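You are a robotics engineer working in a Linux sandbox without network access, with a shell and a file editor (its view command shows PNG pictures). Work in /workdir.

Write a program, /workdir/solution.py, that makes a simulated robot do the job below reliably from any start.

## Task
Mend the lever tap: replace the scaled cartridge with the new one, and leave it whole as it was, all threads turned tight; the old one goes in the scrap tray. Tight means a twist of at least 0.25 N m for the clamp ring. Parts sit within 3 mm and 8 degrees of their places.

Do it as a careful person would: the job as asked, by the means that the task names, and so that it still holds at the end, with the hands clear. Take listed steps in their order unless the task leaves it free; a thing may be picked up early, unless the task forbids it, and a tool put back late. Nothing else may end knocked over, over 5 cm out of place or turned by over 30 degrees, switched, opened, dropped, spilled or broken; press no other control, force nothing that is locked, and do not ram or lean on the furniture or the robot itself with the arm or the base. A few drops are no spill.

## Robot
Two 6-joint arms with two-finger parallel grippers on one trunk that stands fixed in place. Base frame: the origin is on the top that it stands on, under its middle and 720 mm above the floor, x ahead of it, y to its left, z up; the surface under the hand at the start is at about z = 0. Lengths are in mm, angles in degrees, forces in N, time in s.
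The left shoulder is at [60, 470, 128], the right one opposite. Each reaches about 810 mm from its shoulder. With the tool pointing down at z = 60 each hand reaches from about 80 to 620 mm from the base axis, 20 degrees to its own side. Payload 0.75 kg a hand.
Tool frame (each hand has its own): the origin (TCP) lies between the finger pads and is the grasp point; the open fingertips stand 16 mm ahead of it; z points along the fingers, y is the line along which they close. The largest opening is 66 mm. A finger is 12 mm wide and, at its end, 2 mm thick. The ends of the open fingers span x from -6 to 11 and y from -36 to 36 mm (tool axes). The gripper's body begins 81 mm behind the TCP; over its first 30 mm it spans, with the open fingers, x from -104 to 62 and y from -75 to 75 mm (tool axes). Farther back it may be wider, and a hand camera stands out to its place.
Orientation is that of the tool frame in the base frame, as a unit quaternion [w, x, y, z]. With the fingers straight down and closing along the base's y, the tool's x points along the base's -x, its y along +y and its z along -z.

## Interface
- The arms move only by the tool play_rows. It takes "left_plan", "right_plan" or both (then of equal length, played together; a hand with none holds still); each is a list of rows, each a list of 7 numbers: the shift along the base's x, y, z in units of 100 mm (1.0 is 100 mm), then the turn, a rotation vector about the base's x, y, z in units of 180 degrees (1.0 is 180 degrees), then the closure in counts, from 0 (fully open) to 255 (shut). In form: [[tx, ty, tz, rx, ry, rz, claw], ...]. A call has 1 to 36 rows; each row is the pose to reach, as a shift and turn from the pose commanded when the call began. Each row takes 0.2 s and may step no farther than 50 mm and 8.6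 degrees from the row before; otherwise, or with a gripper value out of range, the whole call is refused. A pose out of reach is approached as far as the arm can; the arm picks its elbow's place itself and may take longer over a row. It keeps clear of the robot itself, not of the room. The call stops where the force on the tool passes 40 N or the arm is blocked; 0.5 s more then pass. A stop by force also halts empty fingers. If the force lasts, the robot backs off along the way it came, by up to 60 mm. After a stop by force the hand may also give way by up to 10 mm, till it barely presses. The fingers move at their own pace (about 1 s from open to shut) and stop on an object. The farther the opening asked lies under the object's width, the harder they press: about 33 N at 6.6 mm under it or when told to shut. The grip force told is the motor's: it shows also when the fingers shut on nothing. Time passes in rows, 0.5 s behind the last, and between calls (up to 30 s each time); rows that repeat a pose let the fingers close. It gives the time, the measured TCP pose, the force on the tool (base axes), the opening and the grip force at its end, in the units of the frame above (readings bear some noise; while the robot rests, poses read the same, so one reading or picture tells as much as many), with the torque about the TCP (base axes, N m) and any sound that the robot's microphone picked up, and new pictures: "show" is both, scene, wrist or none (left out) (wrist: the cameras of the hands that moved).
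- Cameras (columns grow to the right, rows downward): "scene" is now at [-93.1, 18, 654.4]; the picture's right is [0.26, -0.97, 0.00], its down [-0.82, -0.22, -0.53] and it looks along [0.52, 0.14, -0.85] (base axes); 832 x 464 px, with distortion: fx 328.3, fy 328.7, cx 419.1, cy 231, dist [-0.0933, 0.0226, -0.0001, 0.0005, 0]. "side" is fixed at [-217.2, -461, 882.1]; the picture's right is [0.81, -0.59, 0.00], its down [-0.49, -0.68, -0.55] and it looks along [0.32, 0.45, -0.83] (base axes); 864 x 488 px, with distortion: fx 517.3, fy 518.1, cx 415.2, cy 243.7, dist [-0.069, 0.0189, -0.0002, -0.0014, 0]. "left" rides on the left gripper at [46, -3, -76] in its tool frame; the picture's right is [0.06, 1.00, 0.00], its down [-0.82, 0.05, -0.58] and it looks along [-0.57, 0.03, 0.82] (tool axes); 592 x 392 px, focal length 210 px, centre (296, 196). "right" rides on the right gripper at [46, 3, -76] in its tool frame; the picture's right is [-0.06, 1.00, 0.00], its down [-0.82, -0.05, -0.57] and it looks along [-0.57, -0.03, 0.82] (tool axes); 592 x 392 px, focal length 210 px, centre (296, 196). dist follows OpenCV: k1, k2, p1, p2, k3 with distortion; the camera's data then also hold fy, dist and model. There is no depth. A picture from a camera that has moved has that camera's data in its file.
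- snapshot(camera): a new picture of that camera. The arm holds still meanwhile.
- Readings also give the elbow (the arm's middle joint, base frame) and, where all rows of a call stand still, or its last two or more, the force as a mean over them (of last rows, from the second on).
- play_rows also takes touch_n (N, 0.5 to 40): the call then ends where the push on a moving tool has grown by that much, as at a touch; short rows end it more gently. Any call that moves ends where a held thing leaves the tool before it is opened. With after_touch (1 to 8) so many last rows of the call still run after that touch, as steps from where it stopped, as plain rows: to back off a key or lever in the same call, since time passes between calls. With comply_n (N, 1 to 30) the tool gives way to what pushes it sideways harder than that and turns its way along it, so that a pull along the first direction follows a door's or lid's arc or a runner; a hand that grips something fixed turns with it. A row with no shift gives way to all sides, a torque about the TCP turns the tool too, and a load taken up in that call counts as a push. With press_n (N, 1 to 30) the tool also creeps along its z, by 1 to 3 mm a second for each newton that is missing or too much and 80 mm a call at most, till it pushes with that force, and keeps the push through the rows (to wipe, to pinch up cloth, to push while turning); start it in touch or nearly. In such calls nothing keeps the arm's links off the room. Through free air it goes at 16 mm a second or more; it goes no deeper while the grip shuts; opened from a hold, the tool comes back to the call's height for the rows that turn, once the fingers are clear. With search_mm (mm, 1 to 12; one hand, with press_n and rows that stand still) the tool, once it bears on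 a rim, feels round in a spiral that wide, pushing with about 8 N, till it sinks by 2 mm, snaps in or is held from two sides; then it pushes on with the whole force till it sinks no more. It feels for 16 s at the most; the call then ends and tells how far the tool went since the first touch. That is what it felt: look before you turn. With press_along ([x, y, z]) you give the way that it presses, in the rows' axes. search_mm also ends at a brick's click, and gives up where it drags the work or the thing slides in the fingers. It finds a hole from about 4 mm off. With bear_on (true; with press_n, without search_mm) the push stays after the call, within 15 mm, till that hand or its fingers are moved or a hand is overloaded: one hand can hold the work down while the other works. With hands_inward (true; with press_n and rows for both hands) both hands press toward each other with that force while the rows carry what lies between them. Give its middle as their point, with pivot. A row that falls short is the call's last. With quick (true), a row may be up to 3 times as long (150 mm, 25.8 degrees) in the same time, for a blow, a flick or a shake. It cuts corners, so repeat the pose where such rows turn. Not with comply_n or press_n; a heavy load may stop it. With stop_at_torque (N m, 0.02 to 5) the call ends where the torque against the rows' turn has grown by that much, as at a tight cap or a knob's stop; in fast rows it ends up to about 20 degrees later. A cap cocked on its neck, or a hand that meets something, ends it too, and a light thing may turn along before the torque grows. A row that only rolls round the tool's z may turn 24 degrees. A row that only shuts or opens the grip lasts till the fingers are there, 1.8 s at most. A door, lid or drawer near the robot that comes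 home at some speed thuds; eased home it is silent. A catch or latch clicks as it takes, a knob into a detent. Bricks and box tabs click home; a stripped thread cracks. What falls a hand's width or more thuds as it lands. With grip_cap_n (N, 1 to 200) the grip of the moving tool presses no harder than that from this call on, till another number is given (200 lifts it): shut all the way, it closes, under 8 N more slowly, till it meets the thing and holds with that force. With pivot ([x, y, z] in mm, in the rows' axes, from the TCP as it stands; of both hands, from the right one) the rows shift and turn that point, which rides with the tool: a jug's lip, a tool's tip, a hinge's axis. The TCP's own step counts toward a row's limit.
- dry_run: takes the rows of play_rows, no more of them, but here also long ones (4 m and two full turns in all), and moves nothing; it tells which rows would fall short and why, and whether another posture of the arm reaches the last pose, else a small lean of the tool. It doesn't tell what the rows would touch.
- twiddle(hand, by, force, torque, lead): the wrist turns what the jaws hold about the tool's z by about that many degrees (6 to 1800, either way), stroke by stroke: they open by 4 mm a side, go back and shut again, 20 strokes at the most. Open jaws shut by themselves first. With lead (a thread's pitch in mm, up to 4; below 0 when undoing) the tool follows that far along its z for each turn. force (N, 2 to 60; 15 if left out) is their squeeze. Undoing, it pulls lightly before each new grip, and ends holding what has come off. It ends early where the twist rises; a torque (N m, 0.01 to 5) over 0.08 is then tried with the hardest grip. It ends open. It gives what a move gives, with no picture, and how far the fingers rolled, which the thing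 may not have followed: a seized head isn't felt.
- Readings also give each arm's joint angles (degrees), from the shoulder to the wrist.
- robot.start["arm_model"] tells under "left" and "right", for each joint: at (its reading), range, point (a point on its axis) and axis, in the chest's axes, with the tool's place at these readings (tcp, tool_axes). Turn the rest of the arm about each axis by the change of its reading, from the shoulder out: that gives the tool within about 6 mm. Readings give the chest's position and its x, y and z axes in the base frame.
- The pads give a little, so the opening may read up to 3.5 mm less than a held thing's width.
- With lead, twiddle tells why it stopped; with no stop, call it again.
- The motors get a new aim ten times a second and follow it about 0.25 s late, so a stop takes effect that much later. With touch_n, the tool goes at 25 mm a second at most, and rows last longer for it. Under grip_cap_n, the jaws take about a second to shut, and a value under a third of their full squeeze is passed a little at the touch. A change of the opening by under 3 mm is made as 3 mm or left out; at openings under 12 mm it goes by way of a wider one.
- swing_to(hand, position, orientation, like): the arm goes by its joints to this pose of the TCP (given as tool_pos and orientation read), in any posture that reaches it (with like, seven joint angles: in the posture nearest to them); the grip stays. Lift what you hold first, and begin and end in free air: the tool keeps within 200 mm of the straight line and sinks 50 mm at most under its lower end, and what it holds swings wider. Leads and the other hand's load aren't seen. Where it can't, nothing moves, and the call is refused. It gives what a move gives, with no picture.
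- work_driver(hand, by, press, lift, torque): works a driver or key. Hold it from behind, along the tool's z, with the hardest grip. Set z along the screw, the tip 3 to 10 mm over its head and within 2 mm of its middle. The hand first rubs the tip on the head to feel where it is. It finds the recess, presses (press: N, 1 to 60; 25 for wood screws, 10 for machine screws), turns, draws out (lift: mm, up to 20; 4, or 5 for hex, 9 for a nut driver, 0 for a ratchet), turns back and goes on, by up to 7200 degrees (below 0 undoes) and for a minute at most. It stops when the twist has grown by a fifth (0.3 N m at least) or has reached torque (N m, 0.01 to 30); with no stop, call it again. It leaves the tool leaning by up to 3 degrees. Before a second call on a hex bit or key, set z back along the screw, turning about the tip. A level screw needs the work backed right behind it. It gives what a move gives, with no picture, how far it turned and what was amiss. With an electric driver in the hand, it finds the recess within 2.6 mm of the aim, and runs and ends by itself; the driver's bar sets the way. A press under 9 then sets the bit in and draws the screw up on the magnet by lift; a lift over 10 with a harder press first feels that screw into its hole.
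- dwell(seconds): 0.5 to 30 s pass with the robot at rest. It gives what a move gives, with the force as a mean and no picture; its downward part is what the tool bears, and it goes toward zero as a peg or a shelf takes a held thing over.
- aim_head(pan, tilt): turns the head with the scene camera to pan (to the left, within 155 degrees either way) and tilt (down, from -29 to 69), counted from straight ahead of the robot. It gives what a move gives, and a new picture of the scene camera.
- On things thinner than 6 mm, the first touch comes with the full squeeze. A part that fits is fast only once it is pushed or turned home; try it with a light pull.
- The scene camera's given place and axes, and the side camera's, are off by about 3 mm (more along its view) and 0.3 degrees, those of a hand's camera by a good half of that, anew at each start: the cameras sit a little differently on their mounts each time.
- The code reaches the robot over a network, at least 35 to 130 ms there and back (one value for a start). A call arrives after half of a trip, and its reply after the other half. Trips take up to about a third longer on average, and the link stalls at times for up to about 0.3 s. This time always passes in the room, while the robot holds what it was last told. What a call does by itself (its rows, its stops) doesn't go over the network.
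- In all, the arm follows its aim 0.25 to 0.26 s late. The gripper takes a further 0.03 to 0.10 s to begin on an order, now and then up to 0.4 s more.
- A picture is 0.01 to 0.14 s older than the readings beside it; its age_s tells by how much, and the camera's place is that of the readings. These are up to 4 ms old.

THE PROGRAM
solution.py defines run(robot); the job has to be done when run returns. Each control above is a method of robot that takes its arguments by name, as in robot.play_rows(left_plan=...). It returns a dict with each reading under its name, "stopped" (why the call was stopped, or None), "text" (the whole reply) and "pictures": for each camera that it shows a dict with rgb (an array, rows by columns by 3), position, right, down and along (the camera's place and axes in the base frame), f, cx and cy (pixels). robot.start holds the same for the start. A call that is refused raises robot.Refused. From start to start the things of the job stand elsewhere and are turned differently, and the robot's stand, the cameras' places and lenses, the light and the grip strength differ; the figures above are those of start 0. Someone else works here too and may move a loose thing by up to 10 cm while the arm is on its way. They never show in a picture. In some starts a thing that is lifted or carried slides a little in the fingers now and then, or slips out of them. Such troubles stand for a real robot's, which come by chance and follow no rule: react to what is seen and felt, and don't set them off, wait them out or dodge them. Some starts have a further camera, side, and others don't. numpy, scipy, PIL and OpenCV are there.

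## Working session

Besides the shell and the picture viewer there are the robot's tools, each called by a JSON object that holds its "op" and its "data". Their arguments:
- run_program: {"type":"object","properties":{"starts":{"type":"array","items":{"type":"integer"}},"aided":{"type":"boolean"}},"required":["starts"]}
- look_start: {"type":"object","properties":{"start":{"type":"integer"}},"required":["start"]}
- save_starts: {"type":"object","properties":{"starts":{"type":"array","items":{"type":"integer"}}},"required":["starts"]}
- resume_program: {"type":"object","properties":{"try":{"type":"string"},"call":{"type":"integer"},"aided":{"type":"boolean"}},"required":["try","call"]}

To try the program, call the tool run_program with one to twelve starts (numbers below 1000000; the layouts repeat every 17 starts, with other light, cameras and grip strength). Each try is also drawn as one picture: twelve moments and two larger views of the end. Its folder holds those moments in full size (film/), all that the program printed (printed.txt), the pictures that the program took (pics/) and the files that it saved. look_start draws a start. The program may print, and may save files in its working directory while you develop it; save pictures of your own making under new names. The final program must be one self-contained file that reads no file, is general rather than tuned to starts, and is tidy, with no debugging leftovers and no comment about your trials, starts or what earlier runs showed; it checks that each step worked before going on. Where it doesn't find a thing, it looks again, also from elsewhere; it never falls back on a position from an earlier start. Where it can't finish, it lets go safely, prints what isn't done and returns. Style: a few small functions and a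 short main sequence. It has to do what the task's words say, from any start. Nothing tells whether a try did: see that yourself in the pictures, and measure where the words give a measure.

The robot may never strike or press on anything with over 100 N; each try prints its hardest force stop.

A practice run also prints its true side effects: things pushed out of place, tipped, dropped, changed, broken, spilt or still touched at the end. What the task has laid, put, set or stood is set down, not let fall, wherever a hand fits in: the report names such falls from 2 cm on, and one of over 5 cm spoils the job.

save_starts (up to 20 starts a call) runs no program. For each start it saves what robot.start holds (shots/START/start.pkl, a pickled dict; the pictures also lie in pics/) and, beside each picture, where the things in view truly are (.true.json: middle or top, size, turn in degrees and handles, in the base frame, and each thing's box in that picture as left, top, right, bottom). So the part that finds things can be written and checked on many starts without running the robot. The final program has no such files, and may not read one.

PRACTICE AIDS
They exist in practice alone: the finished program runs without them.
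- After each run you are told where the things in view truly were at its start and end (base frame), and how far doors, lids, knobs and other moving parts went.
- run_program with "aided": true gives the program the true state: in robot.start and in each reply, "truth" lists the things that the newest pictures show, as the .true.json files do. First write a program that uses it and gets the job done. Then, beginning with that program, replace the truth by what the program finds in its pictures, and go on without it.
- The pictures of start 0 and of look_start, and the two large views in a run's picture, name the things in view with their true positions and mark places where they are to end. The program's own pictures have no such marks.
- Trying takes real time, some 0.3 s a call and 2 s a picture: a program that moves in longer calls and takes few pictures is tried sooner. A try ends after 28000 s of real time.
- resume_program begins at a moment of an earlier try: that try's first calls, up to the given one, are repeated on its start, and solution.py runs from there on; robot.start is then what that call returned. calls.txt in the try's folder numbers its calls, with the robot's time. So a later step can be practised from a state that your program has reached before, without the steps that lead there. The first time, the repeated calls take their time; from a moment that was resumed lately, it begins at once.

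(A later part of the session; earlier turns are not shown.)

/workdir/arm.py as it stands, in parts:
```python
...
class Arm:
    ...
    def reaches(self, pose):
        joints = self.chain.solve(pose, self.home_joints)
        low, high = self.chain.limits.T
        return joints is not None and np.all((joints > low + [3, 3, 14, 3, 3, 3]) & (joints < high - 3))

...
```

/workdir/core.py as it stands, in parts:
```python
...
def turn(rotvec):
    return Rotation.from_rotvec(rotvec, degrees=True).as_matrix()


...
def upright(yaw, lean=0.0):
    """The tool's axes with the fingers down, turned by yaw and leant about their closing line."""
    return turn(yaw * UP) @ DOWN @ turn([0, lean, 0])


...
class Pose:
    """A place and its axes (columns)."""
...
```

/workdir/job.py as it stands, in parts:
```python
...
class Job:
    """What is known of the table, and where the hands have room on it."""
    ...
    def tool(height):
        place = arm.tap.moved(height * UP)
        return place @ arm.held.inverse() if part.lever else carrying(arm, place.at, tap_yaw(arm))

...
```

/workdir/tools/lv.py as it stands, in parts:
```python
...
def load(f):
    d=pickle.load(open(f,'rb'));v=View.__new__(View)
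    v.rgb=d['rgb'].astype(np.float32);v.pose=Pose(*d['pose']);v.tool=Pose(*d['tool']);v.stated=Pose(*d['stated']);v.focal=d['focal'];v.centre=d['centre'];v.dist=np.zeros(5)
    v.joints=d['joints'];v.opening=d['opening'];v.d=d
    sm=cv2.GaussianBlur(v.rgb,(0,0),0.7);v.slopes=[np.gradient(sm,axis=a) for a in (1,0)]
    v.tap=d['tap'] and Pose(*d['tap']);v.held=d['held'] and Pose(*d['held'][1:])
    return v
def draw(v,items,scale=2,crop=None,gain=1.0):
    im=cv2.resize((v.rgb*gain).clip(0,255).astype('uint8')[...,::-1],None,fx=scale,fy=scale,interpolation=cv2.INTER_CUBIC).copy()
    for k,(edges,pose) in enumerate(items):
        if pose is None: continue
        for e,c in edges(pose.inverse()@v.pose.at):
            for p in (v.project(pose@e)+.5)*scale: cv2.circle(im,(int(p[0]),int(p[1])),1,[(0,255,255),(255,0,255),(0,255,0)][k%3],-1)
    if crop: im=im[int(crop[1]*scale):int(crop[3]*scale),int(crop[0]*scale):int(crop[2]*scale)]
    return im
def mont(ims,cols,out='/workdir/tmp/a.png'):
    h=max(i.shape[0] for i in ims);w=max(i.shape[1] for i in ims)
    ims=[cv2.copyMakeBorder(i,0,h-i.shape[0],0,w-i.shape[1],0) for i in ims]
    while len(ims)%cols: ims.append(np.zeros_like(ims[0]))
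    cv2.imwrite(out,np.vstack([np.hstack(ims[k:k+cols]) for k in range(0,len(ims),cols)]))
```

```bash
cd /workdir && sed -n '/screw the clamp/,$p' runs/027_start33/log.txt | cut -c1-220; echo; sed -n '/fit the new/,/#245/p' runs/027_start39/log.txt | cut -c1-220; echo;  sed -n '/fit the new/,/screw the/p' runs/027_start37/log.txt | cut -c1-220
```

```text
#46 == unscrew the clamp ring
#49 inspect clamp ring 0.60 [-0.1 -0.7 0.4] 0.67 0.00
#54 undo [-0.1 0.4 122.7] [-0.1 -0.2 -0.1 0.3 -0.3 -0.4] 35.1 [-0.1 1.8 -19.1]
#59 undo [-0.1 0.6 125.2] [-0.1 -0.3 0.0 0.2 -0.2 -0.8] 35.1 [3.2 13.7 -9.1]
#65 undo [0.1 0.2 125.2] [-0.2 0.3 0.0 0.2 -0.0 -0.5] 35.4 [1.7 11.8 -12.3]
#71 undo [0.2 0.2 124.7] [-0.1 0.1 -0.0 0.5 -0.1 -0.1] 35.4 [1.4 6.4 -16.3]
#76 undo [0.6 -1.0 127.3] [-0.1 2.1 0.7 0.6 0.2 -0.0] 35.1 [0.0 2.6 -17.2]
#82 undo [0.0 0.3 127.9] [-0.2 -0.4 -0.1 0.4 -0.1 -0.1] 35.1 [0.5 3.4 -15.1]
#87 undo [-0.4 0.9 127.4] [0.0 -1.3 0.1 -0.1 -0.1 0.1] 35.4 [-0.8 -2.3 -18.0]
#91 undo [-0.1 0.4 127.3] [0.0 -0.2 0.0 -0.2 0.3 -0.4] 35.1 [-1.0 -2.5 -18.6]
#97 undo [0.1 -0.1 127.8] [-0.0 0.9 0.2 0.5 -0.3 0.1] 35.1 [1.4 10.9 -13.1]
#102 undo [-0.6 1.0 127.2] [0.0 -2.8 3.1 -0.2 -0.1 -0.1] 35.4 [0.3 3.7 -7.2]
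#106 parking clamp ring [260.0 -450.0 25.8] 135.00 11.38
#109 down clamp ring [-0.1 -0.6 5.7 -0.0 0.4 0.0]
#112 sight clamp ring 0.94 [260.1 -449.7 2.0] 135.16
#112 == clear the right hand
#113 == find the scrap tray
#114 tray 0.92 [137.5 193.9 -0.5] -0.16
#114 == sight the tap with the left hand
#122 cal left [0.7 0.0 0.4] [-0.6 -1.3 2.1 2.4 -1.4 1.6] [121.5 -70.4 0.0] [[0.68, 0.62], [0.67, 0.61], [0.64, 0.52], [0.64, 0.48]]
#122 == scrap the old cartridge
#124 inspect old cartridge 0.61 [-0.9 1.9 -1.0] 0.49 0.00
#131 grasp old cartridge 22.50 [-0.0 1.1 -3.5 0.4 -0.1 -0.1]
#132 pull old cartridge [-0.9 -0.6 47.9] 22.5 [-0.1 0.6 -4.7]
#135 tray below 0.38 [-3.5 3.2 -0.6 0.0 -0.0 2.0]
#138 down old cartridge [-0.4 1.1 -6.4 0.3 0.0 -0.1]
#141 sight old cartridge 0.60 [132.7 197.9 -0.5] -0.29
#142 == fit the new cartridge
#144 grasp plan new cartridge 126.00 0.00 5.63
#147 sight new cartridge 0.78 [154.5 -264.8 0.5] 0.38
#148 grasp plan new cartridge 156.38 0.00 12.79
#150 close new cartridge 0.75 [-0.1 0.3 -1.7 0.0 0.0 -0.0]
#156 grasp new cartridge 22.50 [0.7 -0.4 2.2 0.3 -0.3 0.1]
#160 held new cartridge 0.79 [3.4 0.1 55.9] [-0.6 0.1 0.9 -0.5 -0.6 0.0]
#168 entry new cartridge [0.5 0.4 0.0 0.4 -0.1 -0.0]
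#169 sink 34.78 34.00 [0.3 4.0 157.7] [-0.8 0.3 2.1]
#170 sink 30.68 29.28 [0.1 3.7 153.6] [0.3 1.2 3.1]
#171 sink 25.76 25.18 [0.3 2.7 148.7] [-0.4 2.1 2.9]
#172 sink 22.18 20.26 [-0.2 3.4 145.1] [-0.4 1.9 3.4]
#173 sink 19.07 16.68 [-0.1 3.7 142.0] [-0.7 3.1 3.4]
#174 sink 16.07 13.57 [-0.2 3.6 139.0] [-0.2 1.9 2.8]
#175 sink 12.16 10.57 [-0.3 3.6 135.1] [0.2 1.5 3.0]
#176 sink 7.55 6.66 [-0.0 3.9 130.4] [-0.6 2.2 3.4]
#177 sink 3.95 2.05 [-0.1 3.8 126.8] [-0.9 0.9 4.1]
#178 sink 0.14 -1.55 [0.1 3.8 123.0] [-0.1 1.2 2.8]
#184 inspect new cartridge 0.85 [0.2 0.3 1.6] -0.21 0.00
#184 == screw the clamp ring tight
#185 grasp plan clamp ring 135.16 0.00 18.65
#189 sight clamp ring 0.93 [259.8 -449.0 4.1] 135.29
#190 grasp plan clamp ring 135.29 0.00 18.64
#192 close clamp ring 0.93 [0.6 -0.9 -1.8 0.0 0.0 0.2]
#196 grasp clamp ring 35.10 [-1.5 0.2 -0.2 0.2 0.0 -0.0]
#198   >> [255.6 -452.2 168.7] stopped in row 5 (right hand): the held thing left the tool
#198 TROUBLE the clamp ring slipped out of the fingers
#204 inspect clamp ring 0.56 [-0.1 0.7 2.5] 2.31 0.00
#208 regrip missed 22.5 [-0.4 -0.3 -1.3 -0.3 -0.0 -0.1]
#211 regrip missed 22.5 [-1.0 -0.2 -1.7 -0.2 0.3 0.2]
#214 regrip missed 22.5 [0.1 0.1 0.4 0.1 -0.1 -0.1]
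#214 TROUBLE the fingers missed the clamp ring's flats
#220 inspect clamp ring 0.55 [0.4 -0.0 3.2] 1.79 0.00
#224 regrip missed 22.5 [-1.2 0.2 -0.8 0.0 -0.1 0.0]
#228 regrip missed 22.5 [-0.2 0.1 0.2 0.0 -0.1 0.0]
#232 regrip missed 22.5 [0.2 -0.5 -0.1 -0.2 0.0 0.0]
#232 TROUBLE the fingers missed the clamp ring's flats
#238 inspect clamp ring 0.58 [-0.3 0.6 -0.0] 30.59 0.00
#242 regrip missed 22.5 [-1.6 0.0 -0.4 -0.1 0.1 -0.2]
#246 regrip missed 22.5 [-0.9 0.3 3.3 0.1 0.1 -0.1]
#250 regrip missed 22.5 [-0.0 -0.6 -1.2 -0.4 0.1 -0.1]
#250 TROUBLE the fingers missed the clamp ring's flats

#143 == fit the new cartridge
#145 grasp plan new cartridge 90.00 0.00 20.00
#148 sight new cartridge 0.87 [33.8 -240.2 0.4] 0.00
#149 grasp plan new cartridge 90.00 0.00 20.00
#152 close new cartridge 0.84 [0.1 0.2 -0.5 0.0 0.0 0.0]
#155 grasp new cartridge 22.70 [-0.5 0.1 0.1 -0.1 0.0 0.0]
#158 held new cartridge 0.46 [1.9 0.2 64.3] [-2.1 0.2 9.3 -0.1 -11.6 0.0]
#166 entry new cartridge [-0.4 -0.2 0.7 -0.2 0.2 0.0]
#167 sink 34.43 34.73 [-0.5 14.7 164.1] [-0.1 -0.1 2.0]
#168 sink 29.54 28.93 [-0.3 16.2 159.2] [-0.1 2.1 5.1]
#169 sink 25.44 24.04 [-0.3 15.3 155.1] [-0.1 1.0 4.8]
#170 sink 17.49 19.94 [0.4 14.9 147.1] [1.2 4.5 4.6]
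#171 sink 12.25 11.99 [0.5 15.0 141.9] [0.4 3.6 4.9]
#172 sink 9.22 6.75 [0.9 16.0 138.9] [0.4 0.8 6.2]
#173 sink 6.79 3.72 [0.5 16.1 136.4] [0.2 1.5 6.2]
#174 sink 3.02 1.29 [0.6 15.8 132.7] [0.1 4.2 5.8]
#175 sink -0.78 -2.48 [0.4 16.3 128.9] [1.3 4.0 6.4]
#181 inspect new cartridge 0.21 [-2.8 -2.3 0.8] 1.16 9.16
#184 inspect new cartridge 0.31 [-6.1 -12.6 13.3] 1.01 3.54
#186 newcomers [208.0 -82.0 0.0]
#190 sight new cartridge 0.42 [248.1 -40.1 19.6] 0.10
#193 sight new cartridge 0.41 [252.1 -94.5 -0.4] 0.10
#197 sight new cartridge 0.29 [147.9 -33.7 0.2] 0.16
#200 sight new cartridge 0.30 [161.9 -71.1 0.2] 0.00
#203 sight new cartridge 0.46 [32.4 -147.7 -0.2] -0.07
#206 sight new cartridge 0.31 [149.6 -226.8 -0.0] -0.06
#209 sight new cartridge 0.39 [229.9 -137.5 0.0] -0.56
#209 TROUBLE the new cartridge is not to be seen
#215 inspect new cartridge 0.20 [-1.8 -3.9 1.7] 1.11 6.06
#217 inspect new cartridge 0.27 [-0.9 -11.7 14.5] 0.93 2.57
#219 newcomers [216.0 -74.0 0.0]
#222 sight new cartridge 0.35 [247.6 -44.1 19.8] -0.03
#225 sight new cartridge 0.39 [284.4 -71.7 0.3] -0.17
#228 sight new cartridge 0.32 [199.1 -27.7 -0.5] 0.08
#231 sight new cartridge 0.28 [137.7 -37.7 0.9] 0.17
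#234 sight new cartridge 0.43 [31.4 -146.1 0.6] -0.28
#237 sight new cartridge 0.30 [149.2 -237.6 0.2] -0.02
#240 sight new cartridge 0.44 [229.5 -137.0 -0.9] -0.51
#240 TROUBLE the new cartridge is not to be seen
#245 inspect new cartridge 0.21 [-1.5 -4.0 1.1] 1.12 6.23

#142 == fit the new cartridge
#147 inspect new cartridge 0.39 [-0.4 -9.0 13.9] 0.61 1.86
#149 inspect new cartridge 0.53 [-4.2 -6.1 23.5] 0.88 8.21
#155 grasp new cartridge 0.00 [-0.9 -0.9 -2.2 -0.1 -0.1 0.0]
#155 TROUBLE the fingers missed the new cartridge
#162 inspect new cartridge 0.48 [-1.9 -5.9 24.5] 0.58 8.75
#164 inspect new cartridge 0.49 [-6.4 -8.8 28.4] 0.63 2.11
#166 newcomers [244.0 -106.0 0.0] [220.0 -30.0 0.0] [256.0 -16.0 0.0]
#169 sight new cartridge 0.90 [259.5 -112.9 0.8] -0.00
#170 grasp plan new cartridge 48.00 0.00 17.31
#172 close new cartridge 0.89 [-0.3 -1.1 0.1 0.0 -0.0 -0.0]
#177 grasp new cartridge 22.50 [-1.0 -0.3 -0.7 -0.2 0.5 -0.0]
#180 held new cartridge 0.77 [1.9 -0.4 55.9] [-2.1 -0.4 0.9 0.3 -0.4 0.0]
#186 entry new cartridge [0.3 0.2 0.2 -0.0 -0.1 -0.1]
#187 sink 32.72 34.22 [-0.2 1.9 155.6] [0.8 2.9 2.4]
#188 sink 27.20 27.22 [0.0 2.3 150.0] [0.3 1.2 2.8]
#189 sink 20.89 21.70 [-0.2 2.5 143.7] [0.1 -1.5 2.1]
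#190 sink 15.87 15.39 [-0.1 2.7 138.7] [0.2 0.6 2.8]
#191 sink 11.15 10.37 [-0.1 2.9 134.0] [-0.2 0.4 2.3]
#192 sink 5.74 5.65 [0.1 2.6 128.6] [0.6 3.0 2.3]
#193 sink 0.72 0.24 [-0.2 2.7 123.6] [0.0 0.0 2.5]
#194 sink -0.78 -3.00 [-0.0 2.6 122.1] [0.5 1.6 7.6]
#201 inspect new cartridge 0.87 [-0.0 -0.3 1.0] 0.62 0.00
#201 == screw the clamp ring tight
```

```bash
cd /workdir && cat tools/lv.py; ls runs/027_start39/*.pkl | head -50 | tr '\n' ' '; sed -n '/^15[5-9] /p;/^16[0-9] /p;/^17[0-9] /p' runs/027_start39/trace.txt
```

```text
import sys,pickle;sys.path.insert(0,'/workdir')
from solution import *
def load(f):
    d=pickle.load(open(f,'rb'));v=View.__new__(View)
    v.rgb=d['rgb'].astype(np.float32);v.pose=Pose(*d['pose']);v.tool=Pose(*d['tool']);v.stated=Pose(*d['stated']);v.focal=d['focal'];v.centre=d['centre'];v.dist=np.zeros(5)
    v.joints=d['joints'];v.opening=d['opening'];v.d=d
    sm=cv2.GaussianBlur(v.rgb,(0,0),0.7);v.slopes=[np.gradient(sm,axis=a) for a in (1,0)]
    v.tap=d['tap'] and Pose(*d['tap']);v.held=d['held'] and Pose(*d['held'][1:])
    return v
def draw(v,items,scale=2,crop=None,gain=1.0):
    im=cv2.resize((v.rgb*gain).clip(0,255).astype('uint8')[...,::-1],None,fx=scale,fy=scale,interpolation=cv2.INTER_CUBIC).copy()
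    for k,(edges,pose) in enumerate(items):
        if pose is None: continue
        for e,c in edges(pose.inverse()@v.pose.at):
            for p in (v.project(pose@e)+.5)*scale: cv2.circle(im,(int(p[0]),int(p[1])),1,[(0,255,255),(255,0,255),(0,255,0)][k%3],-1)
    if crop: im=im[int(crop[1]*scale):int(crop[3]*scale),int(crop[0]*scale):int(crop[2]*scale)]
    return im
def mont(ims,cols,out='/workdir/tmp/a.png'):
    h=max(i.shape[0] for i in ims);w=max(i.shape[1] for i in ims)
    ims=[cv2.copyMakeBorder(i,0,h-i.shape[0],0,w-i.shape[1],0) for i in ims]
    while len(ims)%cols: ims.append(np.zeros_like(ims[0]))
    cv2.imwrite(out,np.vstack([np.hstack(ims[k:k+cols]) for k in range(0,len(ims),cols)]))
runs/027_start39/moves.pkl runs/027_start39/v006.pkl runs/027_start39/v008.pkl runs/027_start39/v010.pkl runs/027_start39/v012.pkl runs/027_start39/v015.pkl runs/027_start39/v028.pkl runs/027_start39/v032.pkl runs/027_start39/v047.pkl runs/027_start39/v049.pkl runs/027_start39/v113.pkl runs/027_start39/v118.pkl runs/027_start39/v120.pkl runs/027_start39/v122.pkl runs/027_start39/v124.pkl runs/027_start39/v127.pkl runs/027_start39/v137.pkl runs/027_start39/v142.pkl runs/027_start39/v148.pkl runs/027_start39/v152.pkl runs/027_start39/v158.pkl runs/027_start39/v181.pkl runs/027_start39/v184.pkl runs/027_start39/v190.pkl runs/027_start39/v193.pkl runs/027_start39/v197.pkl runs/027_start39/v200.pkl runs/027_start39/v203.pkl runs/027_start39/v206.pkl runs/027_start39/v209.pkl runs/027_start39/v215.pkl runs/027_start39/v217.pkl runs/027_start39/v222.pkl runs/027_start39/v225.pkl runs/027_start39/v228.pkl runs/027_start39/v231.pkl runs/027_start39/v234.pkl runs/027_start39/v237.pkl runs/027_start39/v240.pkl runs/027_start39/v245.pkl runs/027_start39/v248.pkl runs/027_start39/v254.pkl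 runs/027_start39/v257.pkl runs/027_start39/v260.pkl runs/027_start39/v264.pkl runs/027_start39/v267.pkl runs/027_start39/v270.pkl runs/027_start39/v273.pkl runs/027_start39/v278.pkl runs/027_start39/v280.pkl 155 r [33.4 -235.8 55.0] [-0.0 -0.1] 90.05 F [-0.5 -1.5 2.7] Tz -0.11 o 22.7 31.4 
156 r [32.8 -237.4 62.6] [-0.4 -0.1] 90.00 F [-0.9 -0.6 -5.7] Tz -0.03 o 22.7 31.4 
157 r [173.3 -68.6 165.6] [0.2 -0.3] 91.24 F [-2.4 -3.6 2.3] Tz -0.15 o 22.5 30.9 
159 r [174.0 -56.9 174.3] [0.2 -11.5] 90.72 F [-2.2 -12.4 -3.6] Tz 0.11 o 22.5 30.9 
160 r [174.3 -56.0 173.8] [0.2 -11.7] 90.97 F [-2.4 -11.8 -3.9] Tz -0.08 o 22.5 31.2 
161 r [174.1 -55.1 171.9] [0.3 -11.4] 91.02 F [3.4 13.4 1.3] Tz 0.08 o 22.5 31.5 
162 r [173.5 -57.0 171.9] [0.3 -11.4] 91.01 F [3.6 12.9 2.3] Tz 0.07 o 22.5 30.8 
163 r [173.7 -57.6 168.4] [0.4 -11.4] 91.04 F [1.8 8.4 2.2] Tz 0.08 o 22.5 31.0 
164 r [172.9 -57.9 171.2] [0.2 -11.7] 90.99 F [-1.9 -10.7 -4.7] Tz 0.11 o 22.5 30.7 
165 r [173.7 -55.7 170.5] [0.3 -11.1] 90.98 F [-0.7 -0.3 2.3] Tz 0.10 o 22.5 31.0 
166 r [173.3 -57.1 169.9] [0.1 -11.7] 90.97 F [-0.2 0.5 2.5] Tz 0.07 o 22.5 30.5 
167 r [173.4 -57.0 164.1] [0.1 -11.7] 90.98 F [-0.1 -0.1 2.0] Tz 0.07 o 22.5 31.0 
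168 r [173.6 -55.5 159.2] [0.1 -11.7] 90.93 F [-0.1 2.1 5.1] Tz 0.09 o 22.5 30.9 
169 r [173.6 -56.4 155.1] [0.1 -11.7] 90.79 F [-0.1 1.0 4.8] Tz 0.08 o 22.5 30.6 
170 r [174.3 -56.8 147.1] [0.3 -11.8] 90.79 F [1.2 4.5 4.6] Tz 0.03 o 22.5 30.6 
171 r [174.5 -56.7 141.9] [0.4 -11.4] 90.79 F [0.4 3.6 4.9] Tz 0.03 o 22.5 30.9 
172 r [174.8 -55.7 138.9] [0.5 -11.1] 90.76 F [0.4 0.8 6.2] Tz 0.05 o 22.5 30.7 
173 r [174.4 -55.6 136.4] [0.6 -10.9] 90.72 F [0.2 1.5 6.2] Tz 0.05 o 22.5 31.5 
174 r [174.5 -55.9 132.7] [0.5 -11.0] 90.67 F [0.1 4.2 5.8] Tz 0.06 o 22.5 30.7 
175 r [174.3 -55.4 128.9] [0.5 -11.0] 90.63 F [1.3 4.0 6.4] Tz -0.01 o 22.5 31.1 
176 r [174.2 -55.8 128.9] [0.5 -11.2] 90.64 F [-0.3 -1.2 3.3] Tz 0.01 o 22.5 30.9 
177 r [174.1 -56.8 127.3] [0.4 -11.4] 90.62 F [-0.4 2.3 3.4] Tz -0.03 o 42.4 0.0 
178 r [173.3 -58.1 165.7] [0.2 -11.7] 91.08 F [-0.3 -1.4 -4.8] Tz -0.12 o 42.4 0.1 
179 r [173.4 -58.1 166.1] [0.2 -11.7] 91.08 F [-0.4 1.7 -2.9] Tz -0.08 o 65.9 0.1 
```

```bash
cd /workdir && cat > tools/q.py <<'E'
from lv import *
R='/workdir/runs/027_start'
a=load(R+'39/v158.pkl');b=load(R+'38/v%03d.pkl'%[int(l.split()[0][1:]) for l in open(R+'38/log.txt') if 'held new' in l][0])
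fitted=a.tool@Pose([1.9,.2,64.3],turn([0,-11.6,0])@a.held.axes)
ims=[draw(a,[],2,(150,100,450,392)),draw(a,[(cartridge_edges,a.tool@a.held),(cartridge_edges,fitted)],2,(150,100,450,392)),draw(b,[(cartridge_edges,b.tool@b.held)],2,(150,100,450,392))]
for f in ('39/v181','39/v184','33/v204'): ims.append(draw(load(R+f+'.pkl'),[],2,(150,100,450,392)))
mont(ims,3)
E
cd tools && python3 q.py
```

```text
(no output)
```

View /workdir/tmp/a.png

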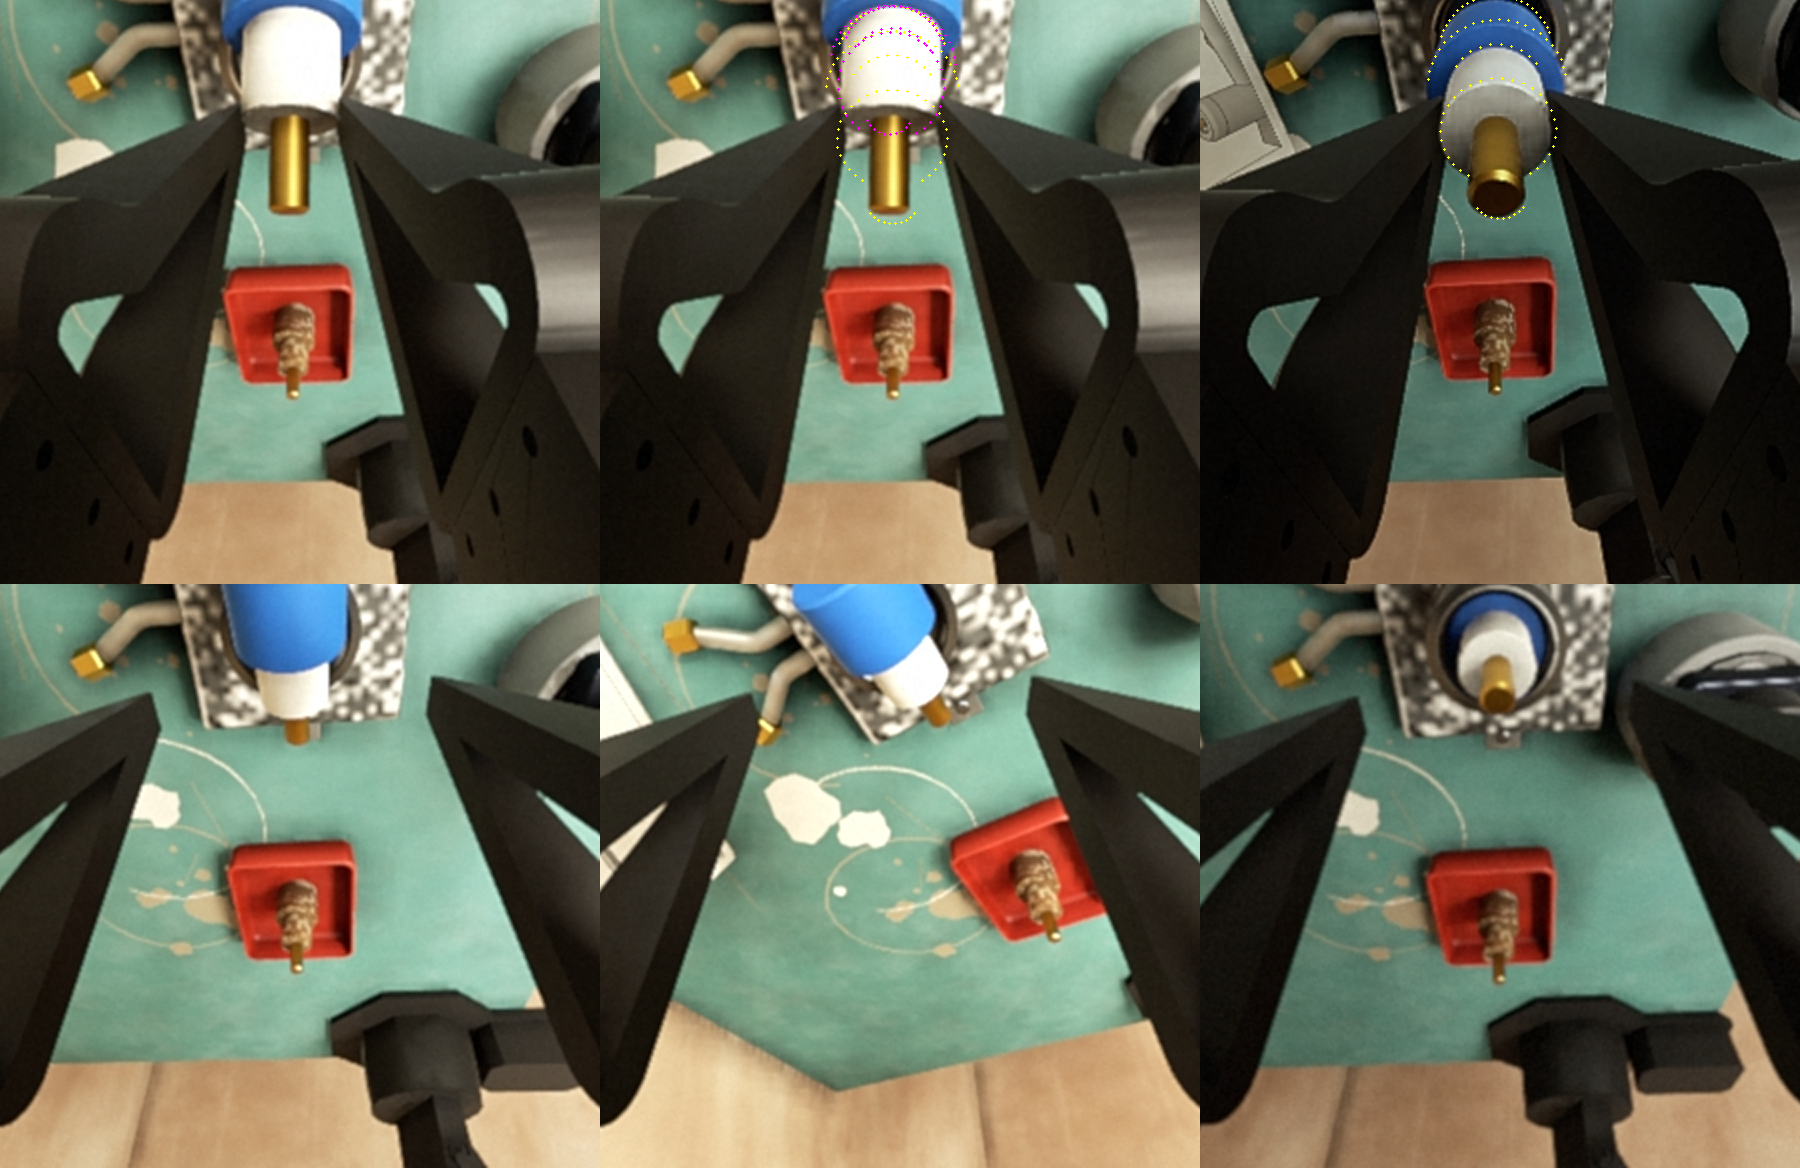

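```bash
cd /workdir && grep -h "held" runs/027_start*/log.txt | grep -v '>>' | sort -k3,3 -s | cut -c1-120; python3 - <<'E'
import pickle,numpy as np
np.set_printoptions(precision=1,suppress=True,linewidth=200)
f=open('runs/027_start39/moves.pkl','rb')
while 1:
    try:d=pickle.load(f)
    except EOFError:break
    if d['n'] in(156,157): print(d['n'],d['steps'],d['extra'])
E
ls runs/027_start39 runs/027_start39/film; sed -n '150,162p' runs/027_start39/calls.txt | cut -c1-200
```

```text
#205 held clamp ring 0.71 [-1.3 0.3 24.0] [-1.3 0.3 -1.8 0.1 -0.4 -0.1]
#207 held clamp ring 0.71 [-0.1 -0.2 25.3] [-0.1 -0.2 -0.5 0.0 0.3 0.0]
#210 held clamp ring 0.63 [0.5 -0.5 25.9] [0.5 -0.5 0.1 -0.1 0.5 0.1]
#235 held clamp ring 0.68 [0.3 -0.7 25.9] [-0.1 -0.2 -0.0 -0.0 0.2 0.0]
#207 held clamp ring 0.64 [0.3 0.4 24.2] [0.3 0.4 -1.6 -0.0 0.1 -0.1]
#207 held clamp ring 0.60 [0.8 -0.2 26.1] [0.8 -0.2 0.3 0.0 1.4 0.0]
#219 held clamp ring 0.69 [0.9 -0.2 26.2] [0.9 -0.2 0.4 -0.1 0.8 -0.0]
#221 held clamp ring 0.67 [2.2 -0.0 28.7] [2.2 -0.0 2.9 -0.0 0.7 -0.0]
#211 held clamp ring 0.67 [0.0 -0.4 26.4] [0.0 -0.4 0.6 0.1 0.6 0.1]
#206 held clamp ring 0.74 [-0.5 -0.3 24.4] [-0.5 -0.3 -1.4 -0.1 0.1 0.1]
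#203 held clamp ring 0.72 [-0.6 0.0 24.2] [-0.6 0.0 -1.6 -0.1 -0.0 -0.0]
#292 held dome cover 0.77 [4.2 0.3 19.2] [0.2 0.3 0.7 0.1 0.2 -0.0]
#314 held dome cover 0.77 [4.9 0.3 19.3] [0.7 -0.0 0.1 0.1 4.8 0.0]
#336 held dome cover 0.86 [5.5 0.7 18.6] [0.6 0.4 -0.7 0.1 3.2 -0.0]
#307 held dome cover 0.79 [5.2 -0.4 18.3] [1.2 -0.4 -0.2 -0.1 0.8 -0.0]
#326 held dome cover 0.79 [3.6 -0.7 18.8] [-0.4 -0.7 0.3 -0.3 0.3 0.0]
#290 held dome cover 0.77 [3.9 0.3 16.3] [-0.1 0.3 -2.2 -0.0 0.7 0.0]
#295 held dome cover 0.73 [4.3 0.1 18.6] [0.3 0.1 0.1 0.1 0.6 -0.0]
#301 held dome cover 0.79 [4.2 -0.1 16.7] [0.2 -0.1 -1.8 -0.0 0.6 0.0]
#308 held dome cover 0.84 [5.0 -0.2 19.3] [1.0 -0.2 0.8 -0.1 0.4 0.0]
#302 held dome cover 0.83 [3.9 -0.3 20.0] [-0.1 -0.3 1.5 -0.2 0.5 0.0]
#294 held dome cover 0.84 [3.6 -0.2 17.3] [-0.4 -0.2 -1.2 -0.1 0.0 0.0]
#298 held dome cover 0.78 [3.3 0.1 19.5] [-0.7 0.1 1.0 -0.0 0.4 0.0]
#397 held handle 0.52 [4.3 0.2 16.4] [0.3 0.2 -1.6 0.2 -1.2 3.3]
#358 held handle 0.58 [4.5 -0.1 16.4] [0.5 -0.1 -1.6 0.1 -0.3 0.7]
#373 held handle 0.53 [4.5 -0.3 16.8] [0.5 -0.3 -1.2 0.1 -3.6 1.1]
#336 held handle 0.52 [3.6 0.2 16.7] [-0.4 0.2 -1.3 -0.0 -3.7 -0.1]
#343 held handle 0.55 [2.5 0.0 18.1] [-1.5 0.0 0.1 0.1 -1.1 -0.2]
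#354 held handle 0.59 [4.2 -0.1 16.6] [0.2 -0.1 -1.4 0.0 -3.6 -1.6]
#363 held handle 0.52 [3.3 -0.1 17.5] [-0.7 -0.1 -0.5 -0.1 -1.2 -0.2]
#354 held handle 0.52 [3.7 -0.2 18.3] [-0.3 -0.2 0.3 -0.2 -1.2 -0.0]
#339 held handle 0.59 [5.3 -0.0 17.0] [1.3 -0.0 -1.0 0.0 -0.5 0.3]
#347 held handle 0.55 [4.7 0.0 17.7] [0.7 0.0 -0.3 -0.0 -0.9 -1.3]
#161 held new cartridge 0.79 [5.8 0.2 57.9] [1.8 0.2 2.9 0.1 1.1 -0.0]
#170 held new cartridge 0.81 [3.1 -0.3 55.5] [-0.9 -0.3 0.5 0.1 0.2 0.0]
#166 held new cartridge 0.75 [2.8 -0.3 54.8] [-1.2 -0.3 -0.2 -0.4 -0.4 0.0]
#160 held new cartridge 0.79 [3.4 0.1 55.9] [-0.6 0.1 0.9 -0.5 -0.6 0.0]
#170 held new cartridge 0.73 [3.9 0.5 56.1] [-0.1 0.5 1.1 -0.2 0.2 -0.0]
#161 held new cartridge 0.79 [3.7 -0.2 57.0] [-0.3 -0.2 2.0 0.2 0.2 -0.0]
#177 held new cartridge 0.76 [3.0 0.0 56.5] [-1.0 0.0 1.5 0.0 0.0 0.0]
#180 held new cartridge 0.77 [1.9 -0.4 55.9] [-2.1 -0.4 0.9 0.3 -0.4 0.0]
#175 held new cartridge 0.76 [2.9 -0.4 56.0] [-1.1 -0.4 1.0 0.0 -0.4 0.0]
#158 held new cartridge 0.46 [1.9 0.2 64.3] [-2.1 0.2 9.3 -0.1 -11.6 0.0]
#161 held new cartridge 0.78 [2.7 -0.1 59.3] [-1.3 -0.1 4.3 0.0 0.0 0.0]
#166 held new cartridge 0.78 [4.4 0.2 57.0] [0.4 0.2 2.0 -0.1 0.2 0.0]
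156 [[-0.4  3.8 10.6  1.4  0.2 -0.1]
 [-0.3  3.6 14.6  1.4  0.1 -0.1]
 [-0.3  3.6 14.6  1.4  0.1 -0.1]
 [-0.3  3.6 14.6  1.4  0.1 -0.1]] 
157 [[  1.   -0.9  27.2   0.1  -0.2  -0.5]
 [  1.9  -1.7  54.3   0.1  -0.4  -1. ]
 [  2.6  -2.7  81.3   0.1  -0.5  -1.5]
 [  3.1  -3.6 108.3   0.2  -0.6  -1.9]
 [  3.1  -3.4 107.6   0.1  -1.   -1.8]
 [ 15.7  11.9 104.2  -0.8  -1.4  -1.5]
 [ 27.4  25.9 104.2  -1.   -1.5  -1.4]
 [ 39.1  39.9 104.2  -1.2  -1.7  -1.3]
 [ 50.7  53.9 104.2  -1.3  -1.8  -1.3]
 [ 62.2  67.9 104.3  -1.5  -1.9  -1.2]
 [ 73.7  81.6 104.3  -1.7  -2.   -1.1]
 [ 85.2  95.7 104.3  -1.9  -2.   -1.1]
 [ 96.6 109.9 104.4  -2.   -2.1  -1. ]
 [108.  124.  104.4  -2.1  -2.2  -1. ]
 [119.4 138.2 104.4  -2.2  -2.2  -1. ]
 [130.7 152.4 104.5  -2.2  -2.3  -1. ]
 [142.  166.5 104.5  -2.3  -2.3  -1. ]
 [142.  166.5 104.5  -2.3  -2.3  -1. ]
 [141.7 165.   99.9  -2.7  -2.2  -1. ]
 [141.7 165.   99.9  -2.7  -2.2  -1. ]] 
runs/027_start39:
calls.txt
film
film.png
log.txt
moves.pkl
pics
printed.txt
solution.py
trace.txt
v006.pkl
v008.pkl
v010.pkl
v012.pkl
v015.pkl
v028.pkl
v032.pkl
v047.pkl
v049.pkl
v113.pkl
v118.pkl
v120.pkl
v122.pkl
v124.pkl
v127.pkl
v137.pkl
v142.pkl
v148.pkl
v152.pkl
v158.pkl
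v181.pkl
v184.pkl
v190.pkl
v193.pkl
v197.pkl
v200.pkl
v203.pkl
v206.pkl
v209.pkl
v215.pkl
v217.pkl
v222.pkl
v225.pkl
v228.pkl
v231.pkl
v234.pkl
v237.pkl
v240.pkl
v245.pkl
v248.pkl
v254.pkl
v257.pkl
v260.pkl
v264.pkl
v267.pkl
v270.pkl
v273.pkl
v278.pkl
v280.pkl
v285.pkl
v288.pkl
v291.pkl
v294.pkl
v297.pkl
v300.pkl
v303.pkl

runs/027_start39/film:
00_0s.png
01_27s.png
02_56s.png
03_74s.png
04_110s.png
05_142s.png
06_197s.png
07_238s.png
08_326s.png
09_376s.png
10_454s.png
11_460s.png
150 260.0 s play_rows
151 261.0 s play_rows
152 261.1 s snapshot
153 262.2 s play_rows
154 264.2 s play_rows
155 265.4 s play_rows
156 266.9 s play_rows
157 271.5 s play_rows
158 271.6 s snapshot
159 273.1 s play_rows
160 274.1 s play_rows
161 275.1 s play_rows
162 276.2 s play_rows
```

```bash
cd /workdir && cat > tools/q.py <<'E'
from lv import *
class X: Refused=Exception
x=X();x.start=pickle.load(open('/workdir/shots/0/start.pkl','rb'));job=Job(x)
for arm in (job.right,job.left):
  print(arm.side,arm.chain.limits.T)
  for p in [(123,-70),(173,-70),(123,-20),(173,-20),(123,30),(173,30)]:
    print(p,[max([z for z in range(100,330,4) if arm.reaches(Pose([*p,z],upright(arm.easy_yaw,l)))],default=0) for l in (0,-5,-10,-15,-20)])
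E
cd tools && python3 q.py; cd ..; for s in 30 31 32 33 34 35 36 37 38 39 40 41; do echo $s $(grep -m1 "sight new" runs/027_start$s/log.txt) $(grep -c "sight new" runs/027_start$s/log.txt); done; grep -h "inspect" runs/027_start*/log.txt | awk '{k=$3; s=($3=="handle")?$4:$5; a[k]=a[k]" "s} END{for(k in a) print k,a[k]}'
```

```text
right [[-175. -104.    2. -175. -105. -175.]
 [ 175.   70.  178.  175.  126.  175.]]
(123, -70) [328, 328, 328, 328, 328]
(173, -70) [328, 328, 328, 328, 328]
(123, -20) [320, 328, 328, 328, 328]
(173, -20) [308, 328, 328, 328, 328]
(123, 30) [260, 288, 312, 328, 328]
(173, 30) [248, 276, 300, 324, 328]
left [[-175. -104.    2. -175. -105. -175.]
 [ 175.   70.  178.  175.  126.  175.]]
(123, -70) [192, 224, 256, 284, 312]
(173, -70) [176, 212, 244, 272, 300]
(123, -20) [276, 300, 324, 328, 328]
(173, -20) [264, 288, 312, 328, 328]
(123, 30) [328, 328, 328, 328, 328]
(173, 30) [320, 328, 328, 328, 328]
30 #150 sight new cartridge 0.89 [51.7 -325.8 0.1] 0.00 1
31 #159 sight new cartridge 0.89 [107.6 -263.5 0.9] -0.00 1
32 #150 sight new cartridge 0.84 [211.8 -251.1 -1.6] 0.00 1
33 #147 sight new cartridge 0.78 [154.5 -264.8 0.5] 0.38 1
34 #156 sight new cartridge 0.84 [101.3 -282.1 0.6] 0.00 1
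35 #150 sight new cartridge 0.87 [27.8 -95.5 0.3] -0.00 1
36 #164 sight new cartridge 0.87 [9.4 -120.9 1.0] -0.00 1
37 #169 sight new cartridge 0.90 [259.5 -112.9 0.8] -0.00 1
38 #162 sight new cartridge 0.86 [106.5 -346.5 2.6] -0.00 1
39 #148 sight new cartridge 0.87 [33.8 -240.2 0.4] 0.00 29
40 #150 sight new cartridge 0.88 [33.3 -180.5 0.8] 0.00 1
41 #154 sight new cartridge 0.88 [160.0 -239.6 -0.4] -0.00 1
new  0.83 0.80 0.89 0.85 0.84 0.85 0.89 0.39 0.53 0.48 0.49 0.87 0.87 0.21 0.31 0.20 0.27 0.21 0.33 0.19 0.35 0.86 0.87
old  0.72 0.73 0.71 0.61 0.77 0.68 0.75 0.68 0.73 0.71 0.71 0.76
clamp  0.62 0.79 0.70 0.78 0.66 0.77 0.60 0.56 0.55 0.58 0.64 0.72 0.62 0.77 0.67 0.76 0.64 0.74 0.65 0.76 0.67 0.66 0.75 0.69 0.76
dome  0.72 0.71 0.70 0.73 0.73 0.73 0.72 0.68 0.71 0.73 0.70 0.75 0.70 0.71 0.72 0.72 0.74 0.70 0.71 0.70 0.77 0.73 0.73 0.74 0.72 0.76 0.72 0.76 0.72 0.71 0.73 0.69
handle  0.64 0.66 0.63 0.64 0.63 0.67 0.65 0.66 0.59 0.58 0.63 0.62 0.63 0.58 0.61 0.62 0.61 0.64 0.62 0.60 0.64 0.64 0.59 0.59 0.59 0.64 0.61 0.64 0.60 0.65 0.62 0.67
```

```bash
cd /workdir && sed -n '/== fit the new/,$p' runs/027_start30/log.txt | grep -v "sink\|press \|snug" | cut -c1-130 | head -70; grep -c . runs/027_start30/trace.txt; tail -3 runs/027_start30/calls.txt
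```

```text
#145 == fit the new cartridge
#147 grasp plan new cartridge 96.00 0.00 19.82
#150 sight new cartridge 0.89 [51.7 -325.8 0.1] 0.00
#151 grasp plan new cartridge 90.00 0.00 11.52
#153 close new cartridge 0.87 [0.0 0.4 -0.8 0.0 0.0 -0.0]
#157 grasp new cartridge 22.60 [-1.0 0.4 1.9 0.8 0.2 0.5]
#161 held new cartridge 0.79 [5.8 0.2 57.9] [1.8 0.2 2.9 0.1 1.1 -0.0]
#170 entry new cartridge [-0.7 -0.1 1.6 0.0 0.1 -0.1]
#191 inspect new cartridge 0.83 [0.3 0.2 0.7] -0.57 0.00
#191 == screw the clamp ring tight
#192 grasp plan clamp ring 90.23 0.00 19.99
#195 sight clamp ring 0.94 [177.4 -280.7 0.0] 90.26
#196 grasp plan clamp ring 90.26 0.00 19.99
#198 close clamp ring 0.89 [1.0 -1.0 -0.1 -0.0 0.0 -0.3]
#202 grasp clamp ring 35.30 [-0.1 -1.1 -2.0 -0.4 0.3 0.1]
#205 held clamp ring 0.71 [-1.3 0.3 24.0] [-1.3 0.3 -1.8 0.1 -0.4 -0.1]
#216 entry clamp ring [0.8 0.7 -0.9 0.3 -0.1 -0.3]
#222 screw 4.00 [-0.7 2.3 123.3] -30.25 [0.4 -0.2 0.1] 35.3
#228 screw 3.50 [1.2 1.2 126.9] -30.27 [-0.0 -0.1 0.1] 35.3
#233 screw 3.00 [0.3 1.8 125.2] -30.04 [-0.1 0.1 0.1] 35.3
#239 screw 2.50 [-0.8 2.1 125.4] -30.03 [-0.4 0.0 0.2] 35.3
#244 screw 2.00 [-0.2 1.9 124.7] -30.04 [0.1 0.1 0.2] 35.3
#248 screw 1.51 [-1.5 2.6 125.6] -29.57 [0.1 0.1 0.2] 35.3
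#254 screw 1.01 [-0.9 2.0 125.2] -29.30 [-0.2 0.2 0.2] 35.3
#259 screw 0.51 [1.0 1.2 122.1] -28.72 [-0.1 -0.2 0.1] 35.3
#264 screw 0.01 [-1.0 2.2 121.9] -28.02 [0.5 0.0 0.3] 35.3
#273 screw -0.02 [1.0 1.4 122.7] 83.98 [0.1 0.2 0.7] 35.3
#278 inspect clamp ring 0.79 [-0.2 1.0 0.3] 24.22 0.00
#279 grasp plan dome cover 89.95 0.00 20.00
#283 sight dome cover 0.70 [228.8 -228.7 0.2] -0.05
#284 grasp plan dome cover 89.95 0.00 20.00
#286 close dome cover 0.67 [0.7 -1.1 0.0 -0.0 -0.0 -0.0]
#289 grasp dome cover 47.70 [0.7 -0.1 0.9 0.2 0.1 0.3]
#292 held dome cover 0.77 [4.2 0.3 19.2] [0.2 0.3 0.7 0.1 0.2 -0.0]
#301 entry dome cover [-0.5 0.1 1.6 0.1 -0.1 0.1]
#314 held dome cover 0.77 [4.9 0.3 19.3] [0.7 -0.0 0.1 0.1 4.8 0.0]
#324 entry dome cover [0.1 -0.1 0.7 -0.1 0.1 -0.4]
#336 held dome cover 0.86 [5.5 0.7 18.6] [0.6 0.4 -0.7 0.1 3.2 -0.0]
#347 entry dome cover [-0.3 -0.5 0.6 -0.2 -0.0 -0.3]
#362 inspect dome cover 0.71 [0.2 -0.4 1.2] -0.57 0.00
#375   >> [128.2 32.4 136.9] heard: snap
#379 inspect dome cover 0.70 [0.3 -0.5 0.1] -0.57 0.00
#380 grasp plan handle 90.75 0.00 19.98
#384 sight handle 0.65 [-0.9 -150.7 -0.4] 0.42
#385 grasp plan handle 90.42 0.00 19.99
#387 close handle 0.59 [0.0 0.4 -1.6 -0.0 -0.0 0.8]
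#392 grasp handle 41.20 [3.2 -0.3 -1.0 0.1 0.0 0.4]
#397 held handle 0.52 [4.3 0.2 16.4] [0.3 0.2 -1.6 0.2 -1.2 3.3]
#405 entry handle [-0.2 -0.1 -0.2 0.2 0.0 0.1]
#422 inspect handle 0.66 [-0.0 0.6 -1.2] -0.63 0.00
#437   >> [128.4 32.4 164.2] heard: snap
#441 inspect handle 0.63 [-0.1 0.6 -2.5] -1.13 0.00
383
440 798.9 s play_rows
441 799.0 s snapshot
442 804.3 s play_rows
```

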